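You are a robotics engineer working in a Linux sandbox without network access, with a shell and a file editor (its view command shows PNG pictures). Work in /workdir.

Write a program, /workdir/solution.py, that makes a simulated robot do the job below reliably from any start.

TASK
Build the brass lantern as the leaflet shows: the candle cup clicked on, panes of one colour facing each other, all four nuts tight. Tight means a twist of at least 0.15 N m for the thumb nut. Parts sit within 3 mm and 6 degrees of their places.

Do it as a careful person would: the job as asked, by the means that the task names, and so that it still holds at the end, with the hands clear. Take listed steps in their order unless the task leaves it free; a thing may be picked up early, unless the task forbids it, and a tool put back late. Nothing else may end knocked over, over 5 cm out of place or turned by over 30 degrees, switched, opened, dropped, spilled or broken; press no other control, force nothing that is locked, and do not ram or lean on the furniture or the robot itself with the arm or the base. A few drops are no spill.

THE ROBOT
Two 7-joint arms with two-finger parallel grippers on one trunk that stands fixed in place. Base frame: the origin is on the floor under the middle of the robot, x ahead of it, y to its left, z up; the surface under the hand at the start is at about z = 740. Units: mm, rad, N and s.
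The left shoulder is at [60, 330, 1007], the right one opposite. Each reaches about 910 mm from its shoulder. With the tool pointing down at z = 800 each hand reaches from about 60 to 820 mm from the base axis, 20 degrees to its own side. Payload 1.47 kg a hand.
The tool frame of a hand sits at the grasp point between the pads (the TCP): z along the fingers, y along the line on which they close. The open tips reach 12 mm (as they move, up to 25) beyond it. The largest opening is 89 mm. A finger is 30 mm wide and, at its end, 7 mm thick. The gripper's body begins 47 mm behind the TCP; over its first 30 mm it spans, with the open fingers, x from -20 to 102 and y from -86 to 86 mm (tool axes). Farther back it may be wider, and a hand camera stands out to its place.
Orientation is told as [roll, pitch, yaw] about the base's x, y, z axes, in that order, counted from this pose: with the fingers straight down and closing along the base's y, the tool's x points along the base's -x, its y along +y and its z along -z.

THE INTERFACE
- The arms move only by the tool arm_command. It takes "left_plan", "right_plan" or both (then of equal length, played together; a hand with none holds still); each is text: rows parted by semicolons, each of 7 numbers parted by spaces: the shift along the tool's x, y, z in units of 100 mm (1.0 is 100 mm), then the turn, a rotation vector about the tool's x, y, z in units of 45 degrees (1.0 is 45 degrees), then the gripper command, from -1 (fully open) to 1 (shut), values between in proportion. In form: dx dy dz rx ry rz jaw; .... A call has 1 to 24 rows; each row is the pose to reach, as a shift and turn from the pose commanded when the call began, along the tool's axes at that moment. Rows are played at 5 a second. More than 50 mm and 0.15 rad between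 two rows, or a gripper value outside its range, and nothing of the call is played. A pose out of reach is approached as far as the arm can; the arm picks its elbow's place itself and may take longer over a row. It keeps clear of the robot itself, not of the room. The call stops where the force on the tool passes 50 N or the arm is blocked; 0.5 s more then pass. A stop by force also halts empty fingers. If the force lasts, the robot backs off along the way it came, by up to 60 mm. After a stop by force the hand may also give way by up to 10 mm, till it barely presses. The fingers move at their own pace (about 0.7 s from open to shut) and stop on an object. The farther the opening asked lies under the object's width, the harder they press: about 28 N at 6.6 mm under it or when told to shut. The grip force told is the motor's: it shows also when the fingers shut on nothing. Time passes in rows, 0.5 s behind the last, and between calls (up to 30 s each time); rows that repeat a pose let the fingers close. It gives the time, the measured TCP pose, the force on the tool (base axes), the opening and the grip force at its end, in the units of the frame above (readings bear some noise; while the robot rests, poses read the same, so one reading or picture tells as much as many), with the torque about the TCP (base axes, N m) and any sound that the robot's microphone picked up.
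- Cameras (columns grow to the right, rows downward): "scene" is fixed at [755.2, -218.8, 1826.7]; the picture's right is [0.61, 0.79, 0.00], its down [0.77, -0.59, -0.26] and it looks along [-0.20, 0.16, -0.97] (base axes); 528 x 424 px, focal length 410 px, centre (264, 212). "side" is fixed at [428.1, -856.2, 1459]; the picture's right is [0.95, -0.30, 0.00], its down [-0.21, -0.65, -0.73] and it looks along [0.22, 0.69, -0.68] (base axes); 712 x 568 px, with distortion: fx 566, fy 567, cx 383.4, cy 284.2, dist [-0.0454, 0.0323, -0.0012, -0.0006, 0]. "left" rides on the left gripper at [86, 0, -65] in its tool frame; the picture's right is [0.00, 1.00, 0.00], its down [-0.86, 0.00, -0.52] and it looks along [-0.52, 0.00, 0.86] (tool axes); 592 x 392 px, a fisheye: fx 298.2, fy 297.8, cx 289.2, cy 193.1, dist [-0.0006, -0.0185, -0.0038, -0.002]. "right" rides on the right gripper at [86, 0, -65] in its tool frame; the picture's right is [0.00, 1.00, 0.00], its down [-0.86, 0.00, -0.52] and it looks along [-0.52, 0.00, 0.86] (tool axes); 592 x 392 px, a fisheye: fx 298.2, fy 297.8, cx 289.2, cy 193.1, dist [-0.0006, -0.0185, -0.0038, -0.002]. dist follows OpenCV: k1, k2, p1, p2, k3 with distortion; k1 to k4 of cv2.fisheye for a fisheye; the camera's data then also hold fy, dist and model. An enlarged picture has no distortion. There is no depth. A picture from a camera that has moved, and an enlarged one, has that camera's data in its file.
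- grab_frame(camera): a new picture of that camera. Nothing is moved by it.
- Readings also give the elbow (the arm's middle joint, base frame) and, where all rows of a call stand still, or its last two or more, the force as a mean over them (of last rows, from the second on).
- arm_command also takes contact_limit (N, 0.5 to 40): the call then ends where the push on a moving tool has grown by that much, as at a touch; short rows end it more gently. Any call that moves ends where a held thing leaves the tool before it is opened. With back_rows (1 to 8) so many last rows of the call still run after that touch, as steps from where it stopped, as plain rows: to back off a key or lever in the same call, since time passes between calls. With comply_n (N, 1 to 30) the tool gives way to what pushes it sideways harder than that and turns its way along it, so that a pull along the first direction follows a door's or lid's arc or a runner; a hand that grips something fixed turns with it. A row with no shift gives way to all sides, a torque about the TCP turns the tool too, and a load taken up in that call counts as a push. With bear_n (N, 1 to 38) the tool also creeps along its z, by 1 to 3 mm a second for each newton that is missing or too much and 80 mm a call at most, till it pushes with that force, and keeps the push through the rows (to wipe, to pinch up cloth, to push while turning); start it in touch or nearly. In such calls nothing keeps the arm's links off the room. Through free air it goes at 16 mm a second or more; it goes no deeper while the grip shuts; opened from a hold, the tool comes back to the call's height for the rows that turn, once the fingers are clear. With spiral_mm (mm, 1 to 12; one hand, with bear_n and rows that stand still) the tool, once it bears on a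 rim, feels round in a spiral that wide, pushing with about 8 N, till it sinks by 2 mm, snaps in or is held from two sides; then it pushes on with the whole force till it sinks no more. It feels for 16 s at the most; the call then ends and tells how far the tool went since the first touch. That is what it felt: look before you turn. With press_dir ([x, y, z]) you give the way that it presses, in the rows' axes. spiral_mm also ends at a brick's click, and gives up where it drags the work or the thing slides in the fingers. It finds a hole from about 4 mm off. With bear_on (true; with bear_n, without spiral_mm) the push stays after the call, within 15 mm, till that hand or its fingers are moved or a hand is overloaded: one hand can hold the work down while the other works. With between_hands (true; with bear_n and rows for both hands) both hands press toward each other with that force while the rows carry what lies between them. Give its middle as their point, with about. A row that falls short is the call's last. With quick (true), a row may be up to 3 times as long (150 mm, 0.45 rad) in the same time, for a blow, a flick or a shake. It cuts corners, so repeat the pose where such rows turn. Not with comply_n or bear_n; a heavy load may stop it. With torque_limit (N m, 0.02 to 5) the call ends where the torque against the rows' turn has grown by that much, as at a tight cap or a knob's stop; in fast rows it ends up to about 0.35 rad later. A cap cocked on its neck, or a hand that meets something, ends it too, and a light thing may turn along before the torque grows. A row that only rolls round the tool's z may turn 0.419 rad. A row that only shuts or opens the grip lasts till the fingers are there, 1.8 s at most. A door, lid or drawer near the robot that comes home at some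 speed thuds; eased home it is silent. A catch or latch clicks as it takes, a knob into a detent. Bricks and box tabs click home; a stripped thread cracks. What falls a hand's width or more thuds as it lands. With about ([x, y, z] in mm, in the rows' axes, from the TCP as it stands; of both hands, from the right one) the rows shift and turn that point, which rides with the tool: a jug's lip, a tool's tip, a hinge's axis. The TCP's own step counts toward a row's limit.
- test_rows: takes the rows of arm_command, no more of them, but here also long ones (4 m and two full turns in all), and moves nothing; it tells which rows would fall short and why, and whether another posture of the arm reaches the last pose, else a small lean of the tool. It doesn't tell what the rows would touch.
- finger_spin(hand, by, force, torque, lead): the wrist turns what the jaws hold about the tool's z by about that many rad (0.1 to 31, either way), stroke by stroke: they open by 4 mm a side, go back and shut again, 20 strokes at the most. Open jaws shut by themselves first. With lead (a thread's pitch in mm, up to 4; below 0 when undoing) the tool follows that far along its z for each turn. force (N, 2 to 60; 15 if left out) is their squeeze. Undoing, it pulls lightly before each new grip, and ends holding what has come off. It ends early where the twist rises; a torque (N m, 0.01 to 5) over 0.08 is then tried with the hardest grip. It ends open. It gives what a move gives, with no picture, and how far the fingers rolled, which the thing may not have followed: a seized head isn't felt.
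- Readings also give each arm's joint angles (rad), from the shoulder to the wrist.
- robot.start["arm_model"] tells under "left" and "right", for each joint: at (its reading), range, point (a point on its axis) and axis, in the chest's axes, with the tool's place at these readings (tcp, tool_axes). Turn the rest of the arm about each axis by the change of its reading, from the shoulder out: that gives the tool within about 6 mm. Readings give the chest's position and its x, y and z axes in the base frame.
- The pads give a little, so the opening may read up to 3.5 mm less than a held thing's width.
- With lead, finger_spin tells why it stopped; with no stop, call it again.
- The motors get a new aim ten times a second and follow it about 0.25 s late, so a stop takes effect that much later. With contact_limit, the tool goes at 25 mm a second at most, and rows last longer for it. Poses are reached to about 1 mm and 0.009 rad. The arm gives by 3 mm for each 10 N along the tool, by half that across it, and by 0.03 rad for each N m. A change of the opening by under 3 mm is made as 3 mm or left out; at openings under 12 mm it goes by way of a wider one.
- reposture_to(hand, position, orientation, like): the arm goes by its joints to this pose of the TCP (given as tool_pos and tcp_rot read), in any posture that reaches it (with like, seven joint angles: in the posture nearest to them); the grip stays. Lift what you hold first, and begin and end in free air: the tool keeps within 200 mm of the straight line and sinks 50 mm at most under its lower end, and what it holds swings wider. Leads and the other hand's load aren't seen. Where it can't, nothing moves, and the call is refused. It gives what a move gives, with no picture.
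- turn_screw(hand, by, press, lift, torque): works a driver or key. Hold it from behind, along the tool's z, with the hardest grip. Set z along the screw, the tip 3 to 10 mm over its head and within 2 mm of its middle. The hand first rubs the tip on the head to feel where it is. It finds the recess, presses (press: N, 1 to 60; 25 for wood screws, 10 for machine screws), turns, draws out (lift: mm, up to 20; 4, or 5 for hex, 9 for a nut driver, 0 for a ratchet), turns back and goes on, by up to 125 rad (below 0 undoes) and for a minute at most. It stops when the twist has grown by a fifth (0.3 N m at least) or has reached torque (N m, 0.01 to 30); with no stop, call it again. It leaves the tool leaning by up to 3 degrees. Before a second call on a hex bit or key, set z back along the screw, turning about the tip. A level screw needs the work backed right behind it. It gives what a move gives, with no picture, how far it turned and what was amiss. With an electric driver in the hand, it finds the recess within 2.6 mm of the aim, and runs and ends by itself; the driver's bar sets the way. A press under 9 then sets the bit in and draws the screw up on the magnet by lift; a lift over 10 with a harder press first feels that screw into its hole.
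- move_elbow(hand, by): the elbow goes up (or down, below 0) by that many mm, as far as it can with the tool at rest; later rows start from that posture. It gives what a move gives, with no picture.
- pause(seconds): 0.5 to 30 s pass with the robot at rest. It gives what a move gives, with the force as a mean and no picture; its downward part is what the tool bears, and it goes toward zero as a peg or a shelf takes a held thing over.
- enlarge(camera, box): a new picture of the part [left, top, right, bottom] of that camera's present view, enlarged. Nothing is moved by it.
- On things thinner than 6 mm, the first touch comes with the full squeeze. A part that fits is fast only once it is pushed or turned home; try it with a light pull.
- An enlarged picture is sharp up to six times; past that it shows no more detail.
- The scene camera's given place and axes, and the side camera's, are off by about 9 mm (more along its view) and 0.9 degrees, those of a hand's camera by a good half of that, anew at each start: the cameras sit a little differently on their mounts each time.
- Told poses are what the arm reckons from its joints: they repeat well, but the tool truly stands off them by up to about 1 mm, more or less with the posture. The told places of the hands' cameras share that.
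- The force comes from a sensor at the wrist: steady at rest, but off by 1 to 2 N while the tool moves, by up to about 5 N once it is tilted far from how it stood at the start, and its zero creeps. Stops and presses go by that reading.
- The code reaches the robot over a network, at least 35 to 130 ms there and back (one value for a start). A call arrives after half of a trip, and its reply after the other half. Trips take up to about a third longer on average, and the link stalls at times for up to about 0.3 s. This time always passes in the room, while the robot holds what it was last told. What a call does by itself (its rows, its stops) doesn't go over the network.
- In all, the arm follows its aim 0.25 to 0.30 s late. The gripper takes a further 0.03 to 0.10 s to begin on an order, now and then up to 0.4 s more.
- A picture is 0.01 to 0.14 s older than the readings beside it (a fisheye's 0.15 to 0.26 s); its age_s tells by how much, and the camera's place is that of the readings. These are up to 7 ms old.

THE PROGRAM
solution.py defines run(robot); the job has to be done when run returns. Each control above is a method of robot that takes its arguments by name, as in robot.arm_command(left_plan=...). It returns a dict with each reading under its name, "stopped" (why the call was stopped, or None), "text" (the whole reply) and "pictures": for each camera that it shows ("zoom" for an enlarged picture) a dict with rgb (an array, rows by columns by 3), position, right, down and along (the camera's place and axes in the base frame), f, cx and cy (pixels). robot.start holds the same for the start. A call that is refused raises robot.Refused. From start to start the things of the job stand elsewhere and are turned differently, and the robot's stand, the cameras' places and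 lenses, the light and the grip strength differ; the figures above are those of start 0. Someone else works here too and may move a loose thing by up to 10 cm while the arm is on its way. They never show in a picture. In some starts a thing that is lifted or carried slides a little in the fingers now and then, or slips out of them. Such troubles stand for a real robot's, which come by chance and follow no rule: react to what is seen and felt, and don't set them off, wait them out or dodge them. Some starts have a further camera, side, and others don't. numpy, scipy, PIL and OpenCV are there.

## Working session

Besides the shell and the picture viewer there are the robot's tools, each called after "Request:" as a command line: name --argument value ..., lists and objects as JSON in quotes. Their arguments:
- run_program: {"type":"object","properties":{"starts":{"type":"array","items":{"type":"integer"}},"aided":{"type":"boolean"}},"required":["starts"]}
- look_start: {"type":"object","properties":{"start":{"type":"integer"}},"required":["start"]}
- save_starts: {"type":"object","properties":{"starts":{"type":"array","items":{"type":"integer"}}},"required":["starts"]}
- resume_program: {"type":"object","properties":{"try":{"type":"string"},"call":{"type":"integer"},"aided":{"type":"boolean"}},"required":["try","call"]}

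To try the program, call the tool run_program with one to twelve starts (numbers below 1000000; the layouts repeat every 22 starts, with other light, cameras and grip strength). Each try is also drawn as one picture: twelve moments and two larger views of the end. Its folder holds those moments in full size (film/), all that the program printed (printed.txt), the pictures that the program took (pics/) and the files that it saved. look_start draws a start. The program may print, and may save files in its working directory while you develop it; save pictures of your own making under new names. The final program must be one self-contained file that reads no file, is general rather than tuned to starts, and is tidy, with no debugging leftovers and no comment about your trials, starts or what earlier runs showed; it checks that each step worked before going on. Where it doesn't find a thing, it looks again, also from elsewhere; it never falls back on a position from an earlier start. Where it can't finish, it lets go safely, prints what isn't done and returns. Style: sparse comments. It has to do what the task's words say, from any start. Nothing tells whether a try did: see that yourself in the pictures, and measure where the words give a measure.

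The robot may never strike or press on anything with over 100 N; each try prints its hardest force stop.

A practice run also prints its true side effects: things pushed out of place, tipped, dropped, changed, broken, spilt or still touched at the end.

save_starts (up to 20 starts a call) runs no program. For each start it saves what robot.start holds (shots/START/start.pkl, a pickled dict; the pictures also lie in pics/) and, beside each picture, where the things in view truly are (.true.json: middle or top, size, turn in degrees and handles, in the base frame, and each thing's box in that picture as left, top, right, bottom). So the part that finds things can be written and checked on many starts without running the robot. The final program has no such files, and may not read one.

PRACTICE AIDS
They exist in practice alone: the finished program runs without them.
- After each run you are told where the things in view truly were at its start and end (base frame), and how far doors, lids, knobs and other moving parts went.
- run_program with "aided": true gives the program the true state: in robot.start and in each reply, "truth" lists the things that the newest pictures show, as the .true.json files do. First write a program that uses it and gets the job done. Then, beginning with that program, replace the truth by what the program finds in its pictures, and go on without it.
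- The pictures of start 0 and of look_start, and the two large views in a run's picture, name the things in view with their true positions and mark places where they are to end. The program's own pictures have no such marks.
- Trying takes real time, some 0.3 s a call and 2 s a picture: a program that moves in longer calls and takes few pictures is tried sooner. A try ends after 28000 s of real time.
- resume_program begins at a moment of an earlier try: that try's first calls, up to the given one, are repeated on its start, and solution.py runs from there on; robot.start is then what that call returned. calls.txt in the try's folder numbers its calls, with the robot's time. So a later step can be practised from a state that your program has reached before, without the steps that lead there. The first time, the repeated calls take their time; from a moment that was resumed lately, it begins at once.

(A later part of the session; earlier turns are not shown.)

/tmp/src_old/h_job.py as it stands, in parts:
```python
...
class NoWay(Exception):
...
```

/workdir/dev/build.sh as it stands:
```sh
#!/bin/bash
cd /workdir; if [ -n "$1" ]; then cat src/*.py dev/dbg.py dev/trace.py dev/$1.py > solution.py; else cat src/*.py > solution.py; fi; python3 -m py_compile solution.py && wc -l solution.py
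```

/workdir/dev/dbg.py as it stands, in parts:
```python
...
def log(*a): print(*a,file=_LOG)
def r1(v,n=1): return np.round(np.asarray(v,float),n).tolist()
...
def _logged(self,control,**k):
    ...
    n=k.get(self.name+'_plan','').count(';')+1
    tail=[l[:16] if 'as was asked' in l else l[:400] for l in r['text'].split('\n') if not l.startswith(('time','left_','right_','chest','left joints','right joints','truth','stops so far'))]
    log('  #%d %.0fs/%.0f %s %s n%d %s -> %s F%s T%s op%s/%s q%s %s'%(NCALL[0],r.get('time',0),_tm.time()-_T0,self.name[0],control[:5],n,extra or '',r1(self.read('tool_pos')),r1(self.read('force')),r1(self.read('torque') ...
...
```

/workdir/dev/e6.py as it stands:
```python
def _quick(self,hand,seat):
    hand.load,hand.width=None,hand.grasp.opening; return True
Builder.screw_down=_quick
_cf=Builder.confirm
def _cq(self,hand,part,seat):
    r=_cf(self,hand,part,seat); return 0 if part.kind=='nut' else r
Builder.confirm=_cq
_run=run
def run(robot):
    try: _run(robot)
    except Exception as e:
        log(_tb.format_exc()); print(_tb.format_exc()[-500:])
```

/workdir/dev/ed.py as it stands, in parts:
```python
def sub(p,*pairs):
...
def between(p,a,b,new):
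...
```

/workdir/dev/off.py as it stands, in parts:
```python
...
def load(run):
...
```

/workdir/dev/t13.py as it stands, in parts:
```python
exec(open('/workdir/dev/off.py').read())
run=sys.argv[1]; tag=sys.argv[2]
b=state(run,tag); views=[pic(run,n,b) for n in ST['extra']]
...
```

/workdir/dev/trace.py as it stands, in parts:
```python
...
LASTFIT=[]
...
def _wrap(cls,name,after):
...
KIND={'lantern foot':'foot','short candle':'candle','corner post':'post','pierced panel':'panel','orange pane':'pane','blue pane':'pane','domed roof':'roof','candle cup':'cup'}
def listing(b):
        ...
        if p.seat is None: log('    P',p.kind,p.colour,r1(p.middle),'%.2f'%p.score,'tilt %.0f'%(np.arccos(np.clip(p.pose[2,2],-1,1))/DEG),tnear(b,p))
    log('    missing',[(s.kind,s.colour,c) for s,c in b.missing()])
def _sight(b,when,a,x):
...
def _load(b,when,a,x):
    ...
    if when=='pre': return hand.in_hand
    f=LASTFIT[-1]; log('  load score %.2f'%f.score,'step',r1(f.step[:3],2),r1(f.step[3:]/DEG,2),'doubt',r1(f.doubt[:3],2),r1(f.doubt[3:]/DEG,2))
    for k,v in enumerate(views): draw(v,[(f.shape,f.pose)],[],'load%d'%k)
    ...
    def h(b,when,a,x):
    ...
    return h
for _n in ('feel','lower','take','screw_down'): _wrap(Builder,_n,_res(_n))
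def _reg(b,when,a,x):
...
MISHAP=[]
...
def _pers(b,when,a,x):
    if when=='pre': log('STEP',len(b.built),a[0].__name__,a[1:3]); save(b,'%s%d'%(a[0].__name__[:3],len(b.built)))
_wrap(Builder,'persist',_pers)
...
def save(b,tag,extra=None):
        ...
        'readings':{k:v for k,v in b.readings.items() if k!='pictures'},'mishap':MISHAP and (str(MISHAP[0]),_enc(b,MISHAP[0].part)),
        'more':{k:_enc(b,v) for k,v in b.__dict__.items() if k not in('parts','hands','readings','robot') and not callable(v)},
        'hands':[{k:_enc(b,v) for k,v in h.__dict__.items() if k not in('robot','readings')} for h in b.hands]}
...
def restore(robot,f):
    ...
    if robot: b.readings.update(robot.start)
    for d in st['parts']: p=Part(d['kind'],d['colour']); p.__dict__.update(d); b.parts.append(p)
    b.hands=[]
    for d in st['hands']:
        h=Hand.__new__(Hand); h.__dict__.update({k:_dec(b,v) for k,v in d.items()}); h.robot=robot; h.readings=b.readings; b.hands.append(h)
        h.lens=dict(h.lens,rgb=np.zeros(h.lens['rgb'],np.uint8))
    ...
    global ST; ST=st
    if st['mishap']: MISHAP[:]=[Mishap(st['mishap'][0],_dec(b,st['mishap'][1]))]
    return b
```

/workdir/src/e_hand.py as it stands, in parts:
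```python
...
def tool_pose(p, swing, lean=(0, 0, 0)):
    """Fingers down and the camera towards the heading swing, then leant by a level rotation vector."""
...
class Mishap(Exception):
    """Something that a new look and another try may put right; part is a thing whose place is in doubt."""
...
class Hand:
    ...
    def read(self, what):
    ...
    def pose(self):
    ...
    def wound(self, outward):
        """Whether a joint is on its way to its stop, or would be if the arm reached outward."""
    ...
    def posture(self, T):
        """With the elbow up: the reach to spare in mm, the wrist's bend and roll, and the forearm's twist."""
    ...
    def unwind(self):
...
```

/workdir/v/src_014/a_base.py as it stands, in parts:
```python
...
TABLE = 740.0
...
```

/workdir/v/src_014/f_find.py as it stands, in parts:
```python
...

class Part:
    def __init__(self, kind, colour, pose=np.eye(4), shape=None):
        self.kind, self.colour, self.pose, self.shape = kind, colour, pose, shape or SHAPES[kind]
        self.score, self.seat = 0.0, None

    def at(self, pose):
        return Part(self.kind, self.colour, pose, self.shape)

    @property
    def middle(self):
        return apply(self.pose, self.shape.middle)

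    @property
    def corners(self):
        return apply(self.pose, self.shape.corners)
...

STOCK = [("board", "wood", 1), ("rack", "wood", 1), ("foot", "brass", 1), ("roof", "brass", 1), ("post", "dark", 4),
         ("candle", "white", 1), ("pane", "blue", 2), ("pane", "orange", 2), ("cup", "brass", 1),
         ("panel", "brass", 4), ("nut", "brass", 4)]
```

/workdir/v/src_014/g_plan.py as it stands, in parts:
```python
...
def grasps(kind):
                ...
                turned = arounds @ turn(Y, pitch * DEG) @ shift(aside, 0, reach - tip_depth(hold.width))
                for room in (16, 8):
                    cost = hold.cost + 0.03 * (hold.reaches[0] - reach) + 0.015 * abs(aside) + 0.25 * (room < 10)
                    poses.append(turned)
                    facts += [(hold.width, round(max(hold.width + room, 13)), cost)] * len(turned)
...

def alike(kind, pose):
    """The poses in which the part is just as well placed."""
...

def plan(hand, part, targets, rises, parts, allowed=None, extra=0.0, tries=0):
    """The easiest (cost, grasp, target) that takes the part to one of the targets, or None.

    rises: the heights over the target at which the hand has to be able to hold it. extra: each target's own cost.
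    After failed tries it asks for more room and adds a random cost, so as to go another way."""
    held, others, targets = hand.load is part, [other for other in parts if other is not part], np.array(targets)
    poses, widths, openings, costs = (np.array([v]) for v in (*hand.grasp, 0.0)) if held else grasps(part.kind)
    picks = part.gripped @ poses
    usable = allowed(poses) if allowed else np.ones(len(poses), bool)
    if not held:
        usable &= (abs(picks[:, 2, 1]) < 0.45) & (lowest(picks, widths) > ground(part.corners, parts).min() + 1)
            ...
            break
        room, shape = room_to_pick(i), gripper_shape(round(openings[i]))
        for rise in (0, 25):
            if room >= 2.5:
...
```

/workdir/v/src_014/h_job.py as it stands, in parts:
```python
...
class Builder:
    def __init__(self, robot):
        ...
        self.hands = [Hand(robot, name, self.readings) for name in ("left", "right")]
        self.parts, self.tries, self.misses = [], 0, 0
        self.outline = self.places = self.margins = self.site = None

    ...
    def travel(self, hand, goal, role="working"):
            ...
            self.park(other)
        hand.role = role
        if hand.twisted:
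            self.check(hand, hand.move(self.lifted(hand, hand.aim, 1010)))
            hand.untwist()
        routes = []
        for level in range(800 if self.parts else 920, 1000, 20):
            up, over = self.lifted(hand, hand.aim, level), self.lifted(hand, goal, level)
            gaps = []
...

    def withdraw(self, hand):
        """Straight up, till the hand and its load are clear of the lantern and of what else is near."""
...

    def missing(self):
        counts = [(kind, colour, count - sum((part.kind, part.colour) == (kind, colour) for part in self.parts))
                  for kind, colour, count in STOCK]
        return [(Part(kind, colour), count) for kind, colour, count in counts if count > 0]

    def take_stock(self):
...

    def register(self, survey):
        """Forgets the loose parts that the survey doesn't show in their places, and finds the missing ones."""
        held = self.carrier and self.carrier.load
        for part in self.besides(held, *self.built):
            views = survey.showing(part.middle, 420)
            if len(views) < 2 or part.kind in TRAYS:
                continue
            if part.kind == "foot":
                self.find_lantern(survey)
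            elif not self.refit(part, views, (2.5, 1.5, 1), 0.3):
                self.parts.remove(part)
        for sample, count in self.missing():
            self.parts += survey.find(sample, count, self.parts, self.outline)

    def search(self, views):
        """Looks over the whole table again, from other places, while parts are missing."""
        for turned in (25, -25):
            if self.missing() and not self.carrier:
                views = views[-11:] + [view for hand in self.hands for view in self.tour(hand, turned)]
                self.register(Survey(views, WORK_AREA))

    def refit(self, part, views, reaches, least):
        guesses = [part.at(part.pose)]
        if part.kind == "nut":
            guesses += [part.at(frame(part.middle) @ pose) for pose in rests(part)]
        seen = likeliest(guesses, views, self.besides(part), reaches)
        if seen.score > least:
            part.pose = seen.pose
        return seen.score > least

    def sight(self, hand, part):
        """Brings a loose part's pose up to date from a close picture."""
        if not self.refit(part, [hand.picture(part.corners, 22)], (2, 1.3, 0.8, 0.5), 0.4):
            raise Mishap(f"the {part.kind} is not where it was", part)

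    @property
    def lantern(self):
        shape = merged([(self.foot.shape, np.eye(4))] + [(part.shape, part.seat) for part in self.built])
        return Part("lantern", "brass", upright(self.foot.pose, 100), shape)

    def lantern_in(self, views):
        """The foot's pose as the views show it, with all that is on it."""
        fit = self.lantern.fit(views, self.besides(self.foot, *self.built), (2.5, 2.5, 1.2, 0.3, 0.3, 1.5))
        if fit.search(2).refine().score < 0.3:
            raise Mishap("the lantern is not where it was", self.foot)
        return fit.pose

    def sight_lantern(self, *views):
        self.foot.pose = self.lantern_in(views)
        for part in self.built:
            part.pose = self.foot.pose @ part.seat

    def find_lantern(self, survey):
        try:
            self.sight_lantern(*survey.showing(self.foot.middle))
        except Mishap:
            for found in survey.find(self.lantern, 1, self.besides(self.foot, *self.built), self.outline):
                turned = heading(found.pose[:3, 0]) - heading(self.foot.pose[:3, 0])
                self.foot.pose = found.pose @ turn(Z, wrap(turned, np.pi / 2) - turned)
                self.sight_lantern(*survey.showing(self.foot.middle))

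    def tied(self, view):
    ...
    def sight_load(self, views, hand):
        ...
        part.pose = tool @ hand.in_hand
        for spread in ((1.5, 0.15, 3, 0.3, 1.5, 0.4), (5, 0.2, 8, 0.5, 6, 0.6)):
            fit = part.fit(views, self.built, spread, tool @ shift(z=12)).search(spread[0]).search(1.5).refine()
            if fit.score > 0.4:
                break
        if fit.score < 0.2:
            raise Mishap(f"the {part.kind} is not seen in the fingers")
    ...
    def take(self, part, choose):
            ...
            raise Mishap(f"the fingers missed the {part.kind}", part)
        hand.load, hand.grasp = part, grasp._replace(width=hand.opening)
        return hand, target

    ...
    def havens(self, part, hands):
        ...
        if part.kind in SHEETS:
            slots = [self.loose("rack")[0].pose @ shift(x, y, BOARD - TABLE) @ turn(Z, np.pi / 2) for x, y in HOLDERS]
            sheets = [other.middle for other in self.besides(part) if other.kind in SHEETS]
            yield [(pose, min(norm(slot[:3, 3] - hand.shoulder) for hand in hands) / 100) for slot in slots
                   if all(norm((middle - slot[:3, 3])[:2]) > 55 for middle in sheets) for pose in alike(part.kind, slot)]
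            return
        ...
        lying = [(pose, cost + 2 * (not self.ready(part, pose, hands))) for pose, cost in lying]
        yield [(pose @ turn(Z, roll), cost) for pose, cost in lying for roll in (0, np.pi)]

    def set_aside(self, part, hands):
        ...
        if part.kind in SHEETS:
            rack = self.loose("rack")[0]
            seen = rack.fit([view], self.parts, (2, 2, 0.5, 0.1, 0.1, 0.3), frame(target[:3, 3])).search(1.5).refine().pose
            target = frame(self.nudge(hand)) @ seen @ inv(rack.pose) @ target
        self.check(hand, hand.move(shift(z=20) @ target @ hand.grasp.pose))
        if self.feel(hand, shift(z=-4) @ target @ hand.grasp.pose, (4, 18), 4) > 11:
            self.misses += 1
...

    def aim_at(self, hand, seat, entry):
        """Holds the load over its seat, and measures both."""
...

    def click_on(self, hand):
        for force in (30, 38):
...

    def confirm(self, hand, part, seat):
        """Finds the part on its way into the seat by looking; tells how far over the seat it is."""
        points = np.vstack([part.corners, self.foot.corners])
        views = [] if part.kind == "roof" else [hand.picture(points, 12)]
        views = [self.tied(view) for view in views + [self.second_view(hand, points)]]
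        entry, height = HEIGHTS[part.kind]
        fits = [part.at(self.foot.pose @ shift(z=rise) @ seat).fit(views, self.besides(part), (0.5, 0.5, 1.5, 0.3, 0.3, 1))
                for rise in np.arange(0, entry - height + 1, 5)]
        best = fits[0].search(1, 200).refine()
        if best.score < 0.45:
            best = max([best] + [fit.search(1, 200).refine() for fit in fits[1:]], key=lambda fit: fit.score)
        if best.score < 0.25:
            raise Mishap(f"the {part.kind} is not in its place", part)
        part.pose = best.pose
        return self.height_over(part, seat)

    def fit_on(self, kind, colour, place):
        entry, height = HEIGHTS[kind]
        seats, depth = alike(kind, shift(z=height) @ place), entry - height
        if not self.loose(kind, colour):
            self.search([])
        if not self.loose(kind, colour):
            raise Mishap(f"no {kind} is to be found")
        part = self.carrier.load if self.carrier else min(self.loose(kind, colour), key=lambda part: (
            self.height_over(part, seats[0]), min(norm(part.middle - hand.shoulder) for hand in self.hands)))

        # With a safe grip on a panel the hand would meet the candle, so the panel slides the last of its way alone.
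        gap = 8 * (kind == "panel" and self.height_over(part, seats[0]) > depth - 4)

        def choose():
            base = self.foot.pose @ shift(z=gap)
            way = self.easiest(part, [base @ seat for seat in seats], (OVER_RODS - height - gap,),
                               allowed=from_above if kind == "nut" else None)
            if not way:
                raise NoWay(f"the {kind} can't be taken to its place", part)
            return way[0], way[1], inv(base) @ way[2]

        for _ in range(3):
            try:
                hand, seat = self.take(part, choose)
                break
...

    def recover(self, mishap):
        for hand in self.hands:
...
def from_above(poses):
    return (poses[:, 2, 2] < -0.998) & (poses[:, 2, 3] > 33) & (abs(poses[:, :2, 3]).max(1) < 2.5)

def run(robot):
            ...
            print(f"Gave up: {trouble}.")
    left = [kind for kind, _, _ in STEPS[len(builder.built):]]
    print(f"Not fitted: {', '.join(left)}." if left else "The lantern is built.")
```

```bash
cd /workdir; cat > v/p2.py <<'EOF'
import sys; sys.path.insert(0,'/workdir/dev')
from ed import *
# ---- find
sub('src/f_find.py',
('''class Part:
    def __init__(self, kind, colour, pose=np.eye(4), shape=None):
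        self.kind, self.colour, self.pose, self.shape = kind, colour, pose, shape or SHAPES[kind]
        self.score, self.seat = 0.0, None
''','''class Part:
    """A part in the lantern has a seat, in the foot's frame, and stands by rise over it till it is home."""

    def __init__(self, kind, colour, pose=np.eye(4), shape=None):
        self.kind, self.colour, self.pose, self.shape = kind, colour, pose, shape or SHAPES[kind]
        self.score, self.seat, self.rise, self.home = 0.0, None, 0.0, False
'''),
('''STOCK = [("board", "wood", 1), ("rack", "wood", 1), ("foot", "brass", 1), ("roof", "brass", 1), ("post", "dark", 4),
         ("candle", "white", 1), ("pane", "blue", 2), ("pane", "orange", 2), ("cup", "brass", 1),
         ("panel", "brass", 4), ("nut", "brass", 4)]
''','''STOCK = {("board", "wood"): 1, ("rack", "wood"): 1, ("foot", "brass"): 1, ("roof", "brass"): 1, ("post", "dark"): 4,
         ("candle", "white"): 1, ("pane", "blue"): 2, ("pane", "orange"): 2, ("panel", "brass"): 4,
         ("cup", "brass"): 1, ("nut", "brass"): 4}
LOOKALIKES = ("cup", "nut")
'''))
# ---- plan
sub('src/g_plan.py',
('''                for room in (16, 8):
                    cost = hold.cost + 0.03 * (hold.reaches[0] - reach) + 0.015 * abs(aside) + 0.25 * (room < 10)
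''','''                for room, cramped in ((30, 0), (16, 0.2), (8, 0.45)) if kind in SHEETS else ((16, 0), (8, 0.25)):
                    cost = hold.cost + 0.03 * (hold.reaches[0] - reach) + 0.015 * abs(aside) + cramped
'''),
('''def alike(kind, pose):''','''def released(width, opening):
    return round(min(opening, width + 16))


def alike(kind, pose):'''),
('''def plan(hand, part, targets, rises, parts, allowed=None, extra=0.0, tries=0):''',
 '''def plan(hand, part, targets, rises, parts, dislike=None, extra=0.0, tries=0):'''),
('''    rises: the heights over the target at which the hand has to be able to hold it. extra: each target's own cost.
''','''    rises: the heights over the target at which the hand has to be able to hold it.
    dislike gives each grasp's own cost, extra is each target's.
'''),
('''    usable = allowed(poses) if allowed else np.ones(len(poses), bool)
''','''    usable, costs = np.ones(len(poses), bool), costs + (dislike(poses) if dislike else 0)
'''),
('''        room, shape = room_to_pick(i), gripper_shape(round(openings[i]))
''','''        room, shape = room_to_pick(i), gripper_shape(released(widths[i], openings[i]))
'''))
# ---- job
sub('src/h_job.py',
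('''        self.parts, self.tries, self.misses = [], 0, 0
''','''        self.parts, self.refuted, self.tries, self.misses = [], [], 0, 0
'''),
('''    @property
    def carrier(self):''','''    @property
    def slots(self):
        return [rack.pose @ shift(x, y, BOARD - TABLE) @ turn(Z, np.pi / 2) for rack in self.loose("rack") for x, y in HOLDERS]

    @property
    def carrier(self):'''),
('''        hand.role = role
        if hand.twisted:
            self.check(hand, hand.move(self.lifted(hand, hand.aim, 1010)))
            hand.untwist()
''','''        hand.role = role
        if hand.wound(role == "working"):
            high = self.lifted(hand, hand.aim, 1000)
            if high[2, 3] > hand.aim[2, 3] + 10:
                self.check(hand, hand.move(high))
            self.check(hand, hand.unwind())
'''),
('''    def missing(self):
        counts = [(kind, colour, count - sum((part.kind, part.colour) == (kind, colour) for part in self.parts))
                  for kind, colour, count in STOCK]
        return [(Part(kind, colour), count) for kind, colour, count in counts if count > 0]
''','''    def lacking(self, kind, colour):
        return STOCK[kind, colour] - sum((part.kind, part.colour) == (kind, colour) for part in self.parts)

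    def missing(self):
        return [Part(*sort) for sort in STOCK if self.lacking(*sort)]
'''))
between('src/h_job.py','    def register(self, survey):','    def search(self, views):','''    def register(self, survey):
        """Forgets the loose parts that the survey doesn't show in their places, and finds the missing ones."""
        for part in self.besides(self.carrier and self.carrier.load, *self.built):
            views = survey.showing(part.middle, 420)
            if len(views) < 2:
                continue
            if part.kind == "foot":
                self.find_lantern(survey)
            elif part.kind in LOOKALIKES or not self.refit(part, views, (2.5, 1.5, 1), 0.3):
                self.parts.remove(part)
        rivals = []
        for sample in self.missing():
            count = self.lacking(sample.kind, sample.colour)
            if sample.kind in LOOKALIKES:
                rivals += survey.find(sample, count + 2, self.parts, self.outline)
            else:
                self.admit(survey.find(sample, count, self.parts, self.outline))
        self.admit(rivals)

    def admit(self, found):
        """Takes in the surest of the parts found; a sighting that a closer look has refuted counts for less."""
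        for part in found:
            part.score -= 0.12 * sum(old.kind == part.kind and norm(old.middle - part.middle) < 10 for old in self.refuted)
        for part in sorted(found, key=lambda part: -part.score):
            if part.score > 0.1 and self.lacking(part.kind, part.colour) and not any(overlap(part, old) for old in self.parts):
                slot = self.slot_of(part)
                self.parts.append(part if slot is None else part.at(slot))

    def slot_of(self, part):
        for slot in self.slots if part.kind in SHEETS else ():
            offset = inv(slot) @ part.pose
            if norm(offset[:3, 3]) < 9 and abs(offset[0, 0]) > 0.98 and offset[2, 2] > 0.97:
                return slot @ turn(Z, np.pi * (offset[0, 0] < 0))
        return None

''')
between('src/h_job.py','    def refit(self, part, views, reaches, least):','    def lantern_in(self, views):','''    def refit(self, part, views, reaches, least):
        """Corrects a loose part's pose, if the views show it near there."""
        slot, others = self.slot_of(part), self.besides(part)
        if slot is not None:
            seen = part.at(slot).fit(views, others, (1, 0.4, 0.4, 4, 0.3, 0.3), slot @ shift(z=7))
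            seen.search(reaches[0]).refine(reaches[1:])
        else:
            rolled = [part.at(frame(part.middle) @ pose) for pose in rests(part)] if part.kind == "nut" else []
            seen = likeliest([part.at(part.pose), *rolled], views, others, reaches)
        if seen.score > least:
            part.pose = seen.pose
        return seen.score > least

    def sight_rack(self, view, slot):
        """Measures the rack's place near a slot; tells by how much it was off."""
        rack = self.loose("rack")[0]
        fit = rack.fit([view], self.parts, (2, 2, 0.3, 0.05, 0.05, 0.5), frame(slot[:3, 3])).search(1.5).refine()
        if fit.score < 0.25:
            raise Mishap("the rack is not where it was", rack)
        change, rack.pose = fit.pose @ inv(rack.pose), fit.pose
        return change

    def sight(self, hand, part):
        """Brings a part's pose up to date from a close picture."""
        if part.seat is not None:
            return self.sight_lantern(hand.picture(self.foot.corners))
        slot = self.slot_of(part)
        view = hand.picture(part.corners, 22 if slot is None else 45)
        if slot is not None:
            part.pose = self.sight_rack(view, slot) @ slot
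        if not self.refit(part, [view], (2, 1.3, 0.8, 0.5), 0.4 if slot is None else 0.25):
            self.refuted.append(part.at(part.pose))
            raise Mishap(f"the {part.kind} is not where it was", part)

    @property
    def lantern(self):
        shape = merged([(self.foot.shape, np.eye(4))] + [(part.shape, shift(z=part.rise) @ part.seat) for part in self.built])
        return Part("lantern", "brass", upright(self.foot.pose, 100), shape)

''')
sub('src/h_job.py',
('''            part.pose = self.foot.pose @ part.seat

    def find_lantern''','''            part.pose = self.foot.pose @ shift(z=part.rise) @ part.seat

    def find_lantern'''),
('''        for spread in ((1.5, 0.15, 3, 0.3, 1.5, 0.4), (5, 0.2, 8, 0.5, 6, 0.6)):
            fit = part.fit(views, self.built, spread, tool @ shift(z=12)).search(spread[0]).search(1.5).refine()
            if fit.score > 0.4:
                break
        if fit.score < 0.2:''','''        near, far = (part.fit(views, self.built, spread, tool @ shift(z=12)).search(spread[0]).search(1.5).refine()
                     for spread in ((1.5, 0.15, 3, 0.3, 1.5, 0.4), (5, 0.2, 8, 0.5, 6, 0.6)))
        fit = far if far.score > near.score + 0.05 else near
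        if fit.score < 0.2:'''),
('''        hand.load, hand.grasp = part, grasp._replace(width=hand.opening)
''','''        hand.load, part.seat = part, None
        hand.grasp = Grasp(grasp.pose, hand.opening, released(grasp.width, grasp.opening))
'''),
('''            slots = [self.loose("rack")[0].pose @ shift(x, y, BOARD - TABLE) @ turn(Z, np.pi / 2) for x, y in HOLDERS]
''',''),
('''for hand in hands) / 100) for slot in slots
''','''for hand in hands) / 100) for slot in self.slots
'''),
('''        yield [(pose @ turn(Z, roll), cost) for pose, cost in lying for roll in (0, np.pi)]
''','''        for drop in (0, 4):
            yield [(shift(z=drop) @ pose @ turn(Z, roll), cost) for pose, cost in lying for roll in (0, np.pi)]
'''),
('''            rack = self.loose("rack")[0]
            seen = rack.fit([view], self.parts, (2, 2, 0.5, 0.1, 0.1, 0.3), frame(target[:3, 3])).search(1.5).refine().pose
            target = frame(self.nudge(hand)) @ seen @ inv(rack.pose) @ target
''','''            target = frame(self.nudge(hand)) @ self.sight_rack(view, target) @ target
'''),
('''        if self.feel(hand, shift(z=-4) @ target @ hand.grasp.pose, (4, 18), 4) > 11:''',
 '''        if self.sink(hand, hand.aim[2, 3] - 24, (4, 18), 4) > 11:'''),
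('''    def withdraw(self, hand):''','''    def sink(self, hand, level, slow, force):
        return self.feel(hand, shift(z=level - hand.aim[2, 3]) @ hand.aim, slow, force)

    def withdraw(self, hand):'''))
between('src/h_job.py','    def aim_at(self, hand, seat, entry):','    def click_on(self, hand):','''    def measure(self, hand):
        """Measures the lantern and the load over it, from two sides."""
        part = hand.load
        points = np.vstack([part.corners, self.foot.corners])
        own, second = hand.picture(points, 12), self.second_view(hand, points)
        if part.kind == "roof":
            # The roof hides the lantern from its own hand, so it is the roof that ties the views together.
            self.sight_load([own], hand)
            seen = part.fit([second], self.built, (2, 2, 2, 0.3, 0.3, 0.3)).search(2).refine().pose
            second.pose = part.pose @ inv(seen) @ second.pose
            self.sight_lantern(own, second)
        else:
            self.sight_lantern(own)
            self.sight_load([own, self.tied(second)], hand)

    def line_up(self, hand, seat, depth):
        """Brings the load to just over the mouth of its seat."""
        def over(rise):
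            return self.foot.pose @ shift(z=rise) @ seat @ hand.grasp.pose

        self.travel(hand, over(OVER_RODS - seat[2, 3]))
        self.measure(hand)
        if seat[2, 3] + depth < POST_TOP_Z:
            self.check(hand, hand.move(over(OVER_RODS - seat[2, 3]), still=0))
            self.check(hand, hand.move(over(depth + 14), contact_limit=4, still=2))
            self.sight_lantern(hand.picture(self.foot.corners[self.foot.corners[:, 2] < TABLE + 40], 12))
        self.check(hand, hand.move(frame(self.nudge(hand)) @ over(depth + 7), stride=20))

    def thread(self, hand, seat, depth):
        """Starts a sheet into its grooves. A corner that catches turns it almost unfelt, so it is looked at."""
        self.sink(hand, hand.aim[2, 3] - 18, (4, 11), 7)
        self.measure(hand)
        corners = apply(inv(self.foot.pose @ seat) @ hand.load.pose, [(-42.5, 0, 0), (42.5, 0, 0)])
        if corners[:, 2].max() > depth - 3 or np.ptp(corners[:, 2]) > 5 or self.height_over(hand.load, seat) > depth:
            self.misses += 1
            raise Mishap(f"the {hand.load.kind} didn't enter its grooves")

    def lower(self, hand, seat, depth, gap):
        """Lowers the load into its seat, whose mouth is depth over it, or to the gap over it."""
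        home, first = hand.pose[2, 3] - (hand.load.pose - self.foot.pose @ seat)[2, 3], max(gap, 4)
        for _ in range(4):
            short = first + self.sink(hand, home + first, (depth - first,), 12)
            if not first + 2 < short < depth - 12:
                break
            hand.move(frame(0.15 * hand.read("force") * [1, 1, 0] + 2 * Z) @ hand.aim, still=0)
        if short > depth - 4:
            self.misses += 1
            raise Mishap(f"the {hand.load.kind} didn't go in")
        if not gap and short < 6:
            self.sink(hand, home - 5, (0, 8), 5)

''')
between('src/h_job.py','    def confirm(self, hand, part, seat):','    def recover(self, mishap):','''    def confirm(self, hand, part, seat):
        """Looks whether the part is in its seat, and how far down."""
        points = np.vstack([part.corners, self.foot.corners])
        views = [] if part.kind == "roof" else [hand.picture(points, 12)]
        views = [self.tied(view) for view in views + [self.second_view(hand, points)]]
        entry, height = HEIGHTS[part.kind]
        fits = [part.at(self.foot.pose @ shift(z=rise) @ seat).fit(views, self.besides(part), (0.5, 0.5, 1.5, 0.3, 0.3, 1))
                for rise in np.arange(0, entry - height - 2, 4)]
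        best = fits[0].search(1, 200).refine()
        if best.score < 0.45 or part.kind == "nut":
            best = max([best] + [fit.search(1, 200).refine() for fit in fits[1:]], key=lambda fit: fit.score)
        if best.score > 0.25:
            part.seat, part.rise = seat, max((best.pose - self.foot.pose @ seat)[2, 3], 0)
            part.pose = self.foot.pose @ shift(z=part.rise) @ seat
        return best.score > 0.25

    def next_part(self, kind, colour, seat):
        if self.carrier:
            return self.carrier.load
        begun = [part for part in self.built if not part.home]
        if begun:
            return begun[0]
        if not self.loose(kind, colour):
            self.search([])
        if not self.loose(kind, colour):
            raise Mishap(f"no {kind} is to be found")
        return min(self.loose(kind, colour), key=lambda part: min(norm(part.middle - hand.shoulder) for hand in self.hands))

    def fetch(self, part, seats, gap):
        """Takes the part by a grasp that lets it go into its seat, after setting it down another way if need be."""
        def choose():
            base, slanted = self.foot.pose @ shift(z=gap), 0.5 if part.seat is None else np.inf
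            way = self.easiest(part, [base @ seat for seat in seats], (OVER_RODS - seats[0][2, 3] - gap,),
                               dislike=lambda poses: np.where(from_above(poses) | (part.kind != "nut"), 0, slanted))
            if not way:
                raise NoWay(f"the {part.kind} can't be taken to its place", part)
            return way[0], way[1], inv(base) @ way[2]

        for _ in range(3):
            try:
                return self.take(part, choose)
            except NoWay:
                if part.seat is not None:
                    raise
                top = self.foot.pose @ tool_pose((*seats[0][:2, 3], OVER_RODS + 2 * part.shape.middle[2] + 10), 0)
                hands = sorted(self.hands, key=lambda hand: -hand.posture(top)[0])
                self.set_aside(part, hands if hands[1].posture(top)[0] > 15 else hands[:1])
        return self.take(part, choose)

    def put_in(self, part, seats):
        """Takes the part into its seat as far as one grasp allows; tells whether it is home."""
        kind, depth = part.kind, HEIGHTS[part.kind][0] - seats[0][2, 3]
        begun = part.seat is not None
        # With a safe grip on a panel the hand would meet the candle, so the panel slides the last of its way alone.
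        gap = 8 * (kind == "panel" and not begun)
        hand, seat = self.fetch(part, [part.seat] if begun else seats, gap)
        if not begun:
            self.lift(hand)
            self.line_up(hand, seat, depth)
            if kind in SHEETS:
                self.thread(hand, seat, depth)
        self.lower(hand, seat, depth, gap)
        if kind == "cup":
            self.click_on(hand)
        fast = kind != "nut" or from_above(hand.grasp.pose) and self.screw_down(hand, seat)
        self.let_go(hand)
        if not self.confirm(hand, part, seat):
            raise Mishap(f"the {kind} is not in its place", part)
        part.home = fast and part.rise < 2
        return part.home

    def fit_on(self, kind, colour, place):
        seats = alike(kind, shift(z=HEIGHTS[kind][1]) @ place)
        part = self.next_part(kind, colour, seats[0])
        if not any(self.put_in(part, seats) for _ in range(2)):
            raise Mishap(f"the {kind} is not home")
        part.rise = 0.0

''')
sub('src/h_job.py',
('''    return (poses[:, 2, 2] < -0.998) & (poses[:, 2, 3] > 33) & (abs(poses[:, :2, 3]).max(1) < 2.5)''',
 '''    return (poses[..., 2, 2] < -0.998) & (poses[..., 2, 3] > 31) & (abs(poses[..., :2, 3]).max(-1) < 2.5)'''),
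('''STEPS[len(builder.built):]]''','''STEPS[sum(part.home for part in builder.parts):]]'''))
EOF
python3 v/p2.py; python3 - <<'EOF'
import sys; sys.path.insert(0,'/workdir/dev')
from ed import *
sub('dev/trace.py',
("log('    missing',[(s.kind,s.colour,c) for s,c in b.missing()])","log('    missing',[(s.kind,s.colour,b.lacking(s.kind,s.colour)) for s in b.missing()])"),
("for _n in ('feel','lower','take','screw_down')","""def _meas(b,when,a,x):
    if when!='post': return
    part=a[0].load; tt=b.readings.get('truth',[])
    f=[t for t in tt if KIND.get(t['name'])=='foot']; p=[t for t in tt if KIND.get(t['name'])==part.kind]
    if f and p:
        t=min(p,key=lambda t:norm(t['centre']-part.middle)); d=(part.middle-b.foot.middle)-(np.array(t['centre'])-f[0]['centre'])
        log('  RELERR',part.kind,r1(d@np.array([unit(a[0].pose[:3,0]*[1,1,0]),unit(a[0].pose[:3,1]*[1,1,0]),Z]).T),'tilt',t['tilt'],'est %.1f'%(np.arccos(min(part.pose[2,2],1))/DEG))
_wrap(Builder,'measure',_meas)
def _rack(b,when,a,x):
    if when=='pre': return
    f=LASTFIT[-1]; log('  rack score %.2f'%f.score,'step',r1(f.step[:3]),r1(f.step[3:]/DEG,2),'doubt',r1(f.doubt[:3],2))
_wrap(Builder,'sight_rack',_rack)
for _n in ('feel','take','screw_down','thread','lower')"""),
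("    f=LASTFIT[-1]; log('  load score %.2f'%f.score,","    f=max(LASTFIT[-2:],key=lambda f:f.score+0.05*(f is LASTFIT[-2])); log('  load score',[round(float(f.score),2) for f in LASTFIT[-2:]],"),
("""    if when=='pre': log('STEP',len(b.built),a[0].__name__,a[1:3]); save(b,'%s%d'%(a[0].__name__[:3],len(b.built)))""",
"""    if when=='pre': log('STEP',len(b.built),a[0].__name__,a[1:3]); save(b,'%s%d'%(a[0].__name__[:3],len(b.built)))"""),
("""    for d in st['parts']: p=Part""","""    b.refuted=[]
    for d in st['parts']: p=Part"""),
("if k not in('parts','hands','readings','robot') and","if k not in('parts','hands','readings','robot','refuted') and"),
("""h=Hand.__new__(Hand); h.__dict__.update""","""h=Hand.__new__(Hand); h.drift=1.0; h.__dict__.update"""),
("""    if st['mishap']: MISHAP""","""    for p,d in zip(b.parts,st['parts']):
        if 'home' not in d: p.home=p.seat is not None
    if st['mishap']: MISHAP"""))
sub('dev/dbg.py',("tail=[l[:16] if 'as was asked' in l else l[:400]","tail=[l[:16] if 'as was asked' in l and k.get('contact_limit') else l[:400]"))
open('/workdir/dev/e6.py','w').write('''def _quick(self,hand,seat):
    hand.load,hand.width=None,hand.grasp.opening; return True
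Builder.screw_down=_quick
_pi=Builder.put_in
def _pq(self,part,seats):
    r=_pi(self,part,seats)
    if part.kind=='nut' and any(from_above(h.grasp.pose) and h.role=='working' for h in self.hands if h.grasp):
        part.home=True; rise=part.rise; FAKE.append((part,rise)); return True
    return r
FAKE=[]
Builder.put_in=_pq
_fo=Builder.fit_on
def fit_on(self,*a):
    _fo(self,*a)
    for p,r in FAKE: p.rise=r
Builder.fit_on=fit_on
_run=run
def run(robot):
    try: _run(robot)
    except Exception as e:
        log(_tb.format_exc()); print(_tb.format_exc()[-500:])
''')
EOF
dev/build.sh e6; ls runs/014_start5/st_reg* ; python3 dev/t13.py 014_start5 reg26 | tail -48
```

```text
1981 solution.py
runs/014_start5/st_reg110.pkl
runs/014_start5/st_reg121.pkl
runs/014_start5/st_reg132.pkl
runs/014_start5/st_reg26.pkl
runs/014_start5/st_reg45.pkl
runs/014_start5/st_reg56.pkl
runs/014_start5/st_reg66.pkl
runs/014_start5/st_reg77.pkl
runs/014_start5/st_reg88.pkl
runs/014_start5/st_reg99.pkl
[5, 7, 9, 11, 13, 16, 18, 20, 22, 24, 26]
     try nut [560.0, -342.0, 765.5] -> ([561.6, -343.6, 766.9], 0.6, [-0.0, -0.0, 1.0])
     try nut [779.0, -291.0, 753.1] -> ([782.2, -288.2, 752.5], 0.43, [0.59, -0.81, 0.01])
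     try nut [563.0, -396.0, 765.5] -> ([565.5, -395.1, 766.9], 0.6, [-0.0, 0.01, 1.0])
     try nut [551.0, -519.0, 752.3] -> ([545.8, -521.4, 754.5], 0.31, [0.18, -0.56, -0.81])
     try nut [512.0, -162.0, 758.0] -> ([507.8, -167.2, 760.0], 0.41, [-0.55, 0.03, -0.83])
     try nut [527.0, -165.0, 759.8] -> None
     try nut [893.0, -339.0, 752.3] -> None
     try nut [893.0, -348.0, 752.3] -> None
     try nut [893.0, -306.0, 752.3] -> None
     try nut [545.0, 210.0, 762.9] -> None
     try nut [545.0, 195.0, 762.9] -> None
     try nut [893.0, -309.0, 752.3] -> ([880.3, -303.9, 755.1], 0.26, [0.01, -0.0, 1.0])
     try nut [545.0, 222.0, 762.9] -> None
     try nut [545.0, 177.0, 762.9] -> None
     try nut [521.0, -171.0, 757.3] -> None
     try nut [893.0, -177.0, 756.5] -> None
     try nut [554.0, -351.0, 757.3] -> None
     try nut [893.0, -291.0, 757.3] -> None
18.364619493484497
board [643.4, -305.1, 762.5] 0.80
rack [653.4, 256.3, 751.5] 0.67
foot [673.8, 9.7, 816.0] 0.74
roof [725.5, -424.2, 786.9] 0.89
post [643.4, -238.1, 804.0] 0.85
post [638.7, -172.1, 804.2] 0.81
post [708.7, -167.5, 803.9] 0.81
post [713.3, -233.6, 804.5] 0.80
candle [553.5, -239.5, 779.2] 1.04
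pane [619.3, 315.7, 785.0] 0.00
pane [751.3, 318.2, 785.0] 0.00
pane [553.3, 314.5, 785.0] 0.00
pane [685.3, 317.0, 785.0] 0.00
panel [687.5, 197.0, 767.0] 0.00
panel [621.5, 195.7, 767.0] 0.00
panel [753.5, 198.2, 767.0] 0.00
panel [555.6, 194.5, 767.0] 0.00
nut [561.6, -343.6, 766.9] 0.95
nut [565.5, -395.1, 766.9] 0.93
cup [517.5, -164.4, 763.0] 0.79
nut [782.2, -288.2, 752.5] 0.77
nut [545.8, -521.4, 754.5] 0.62
```

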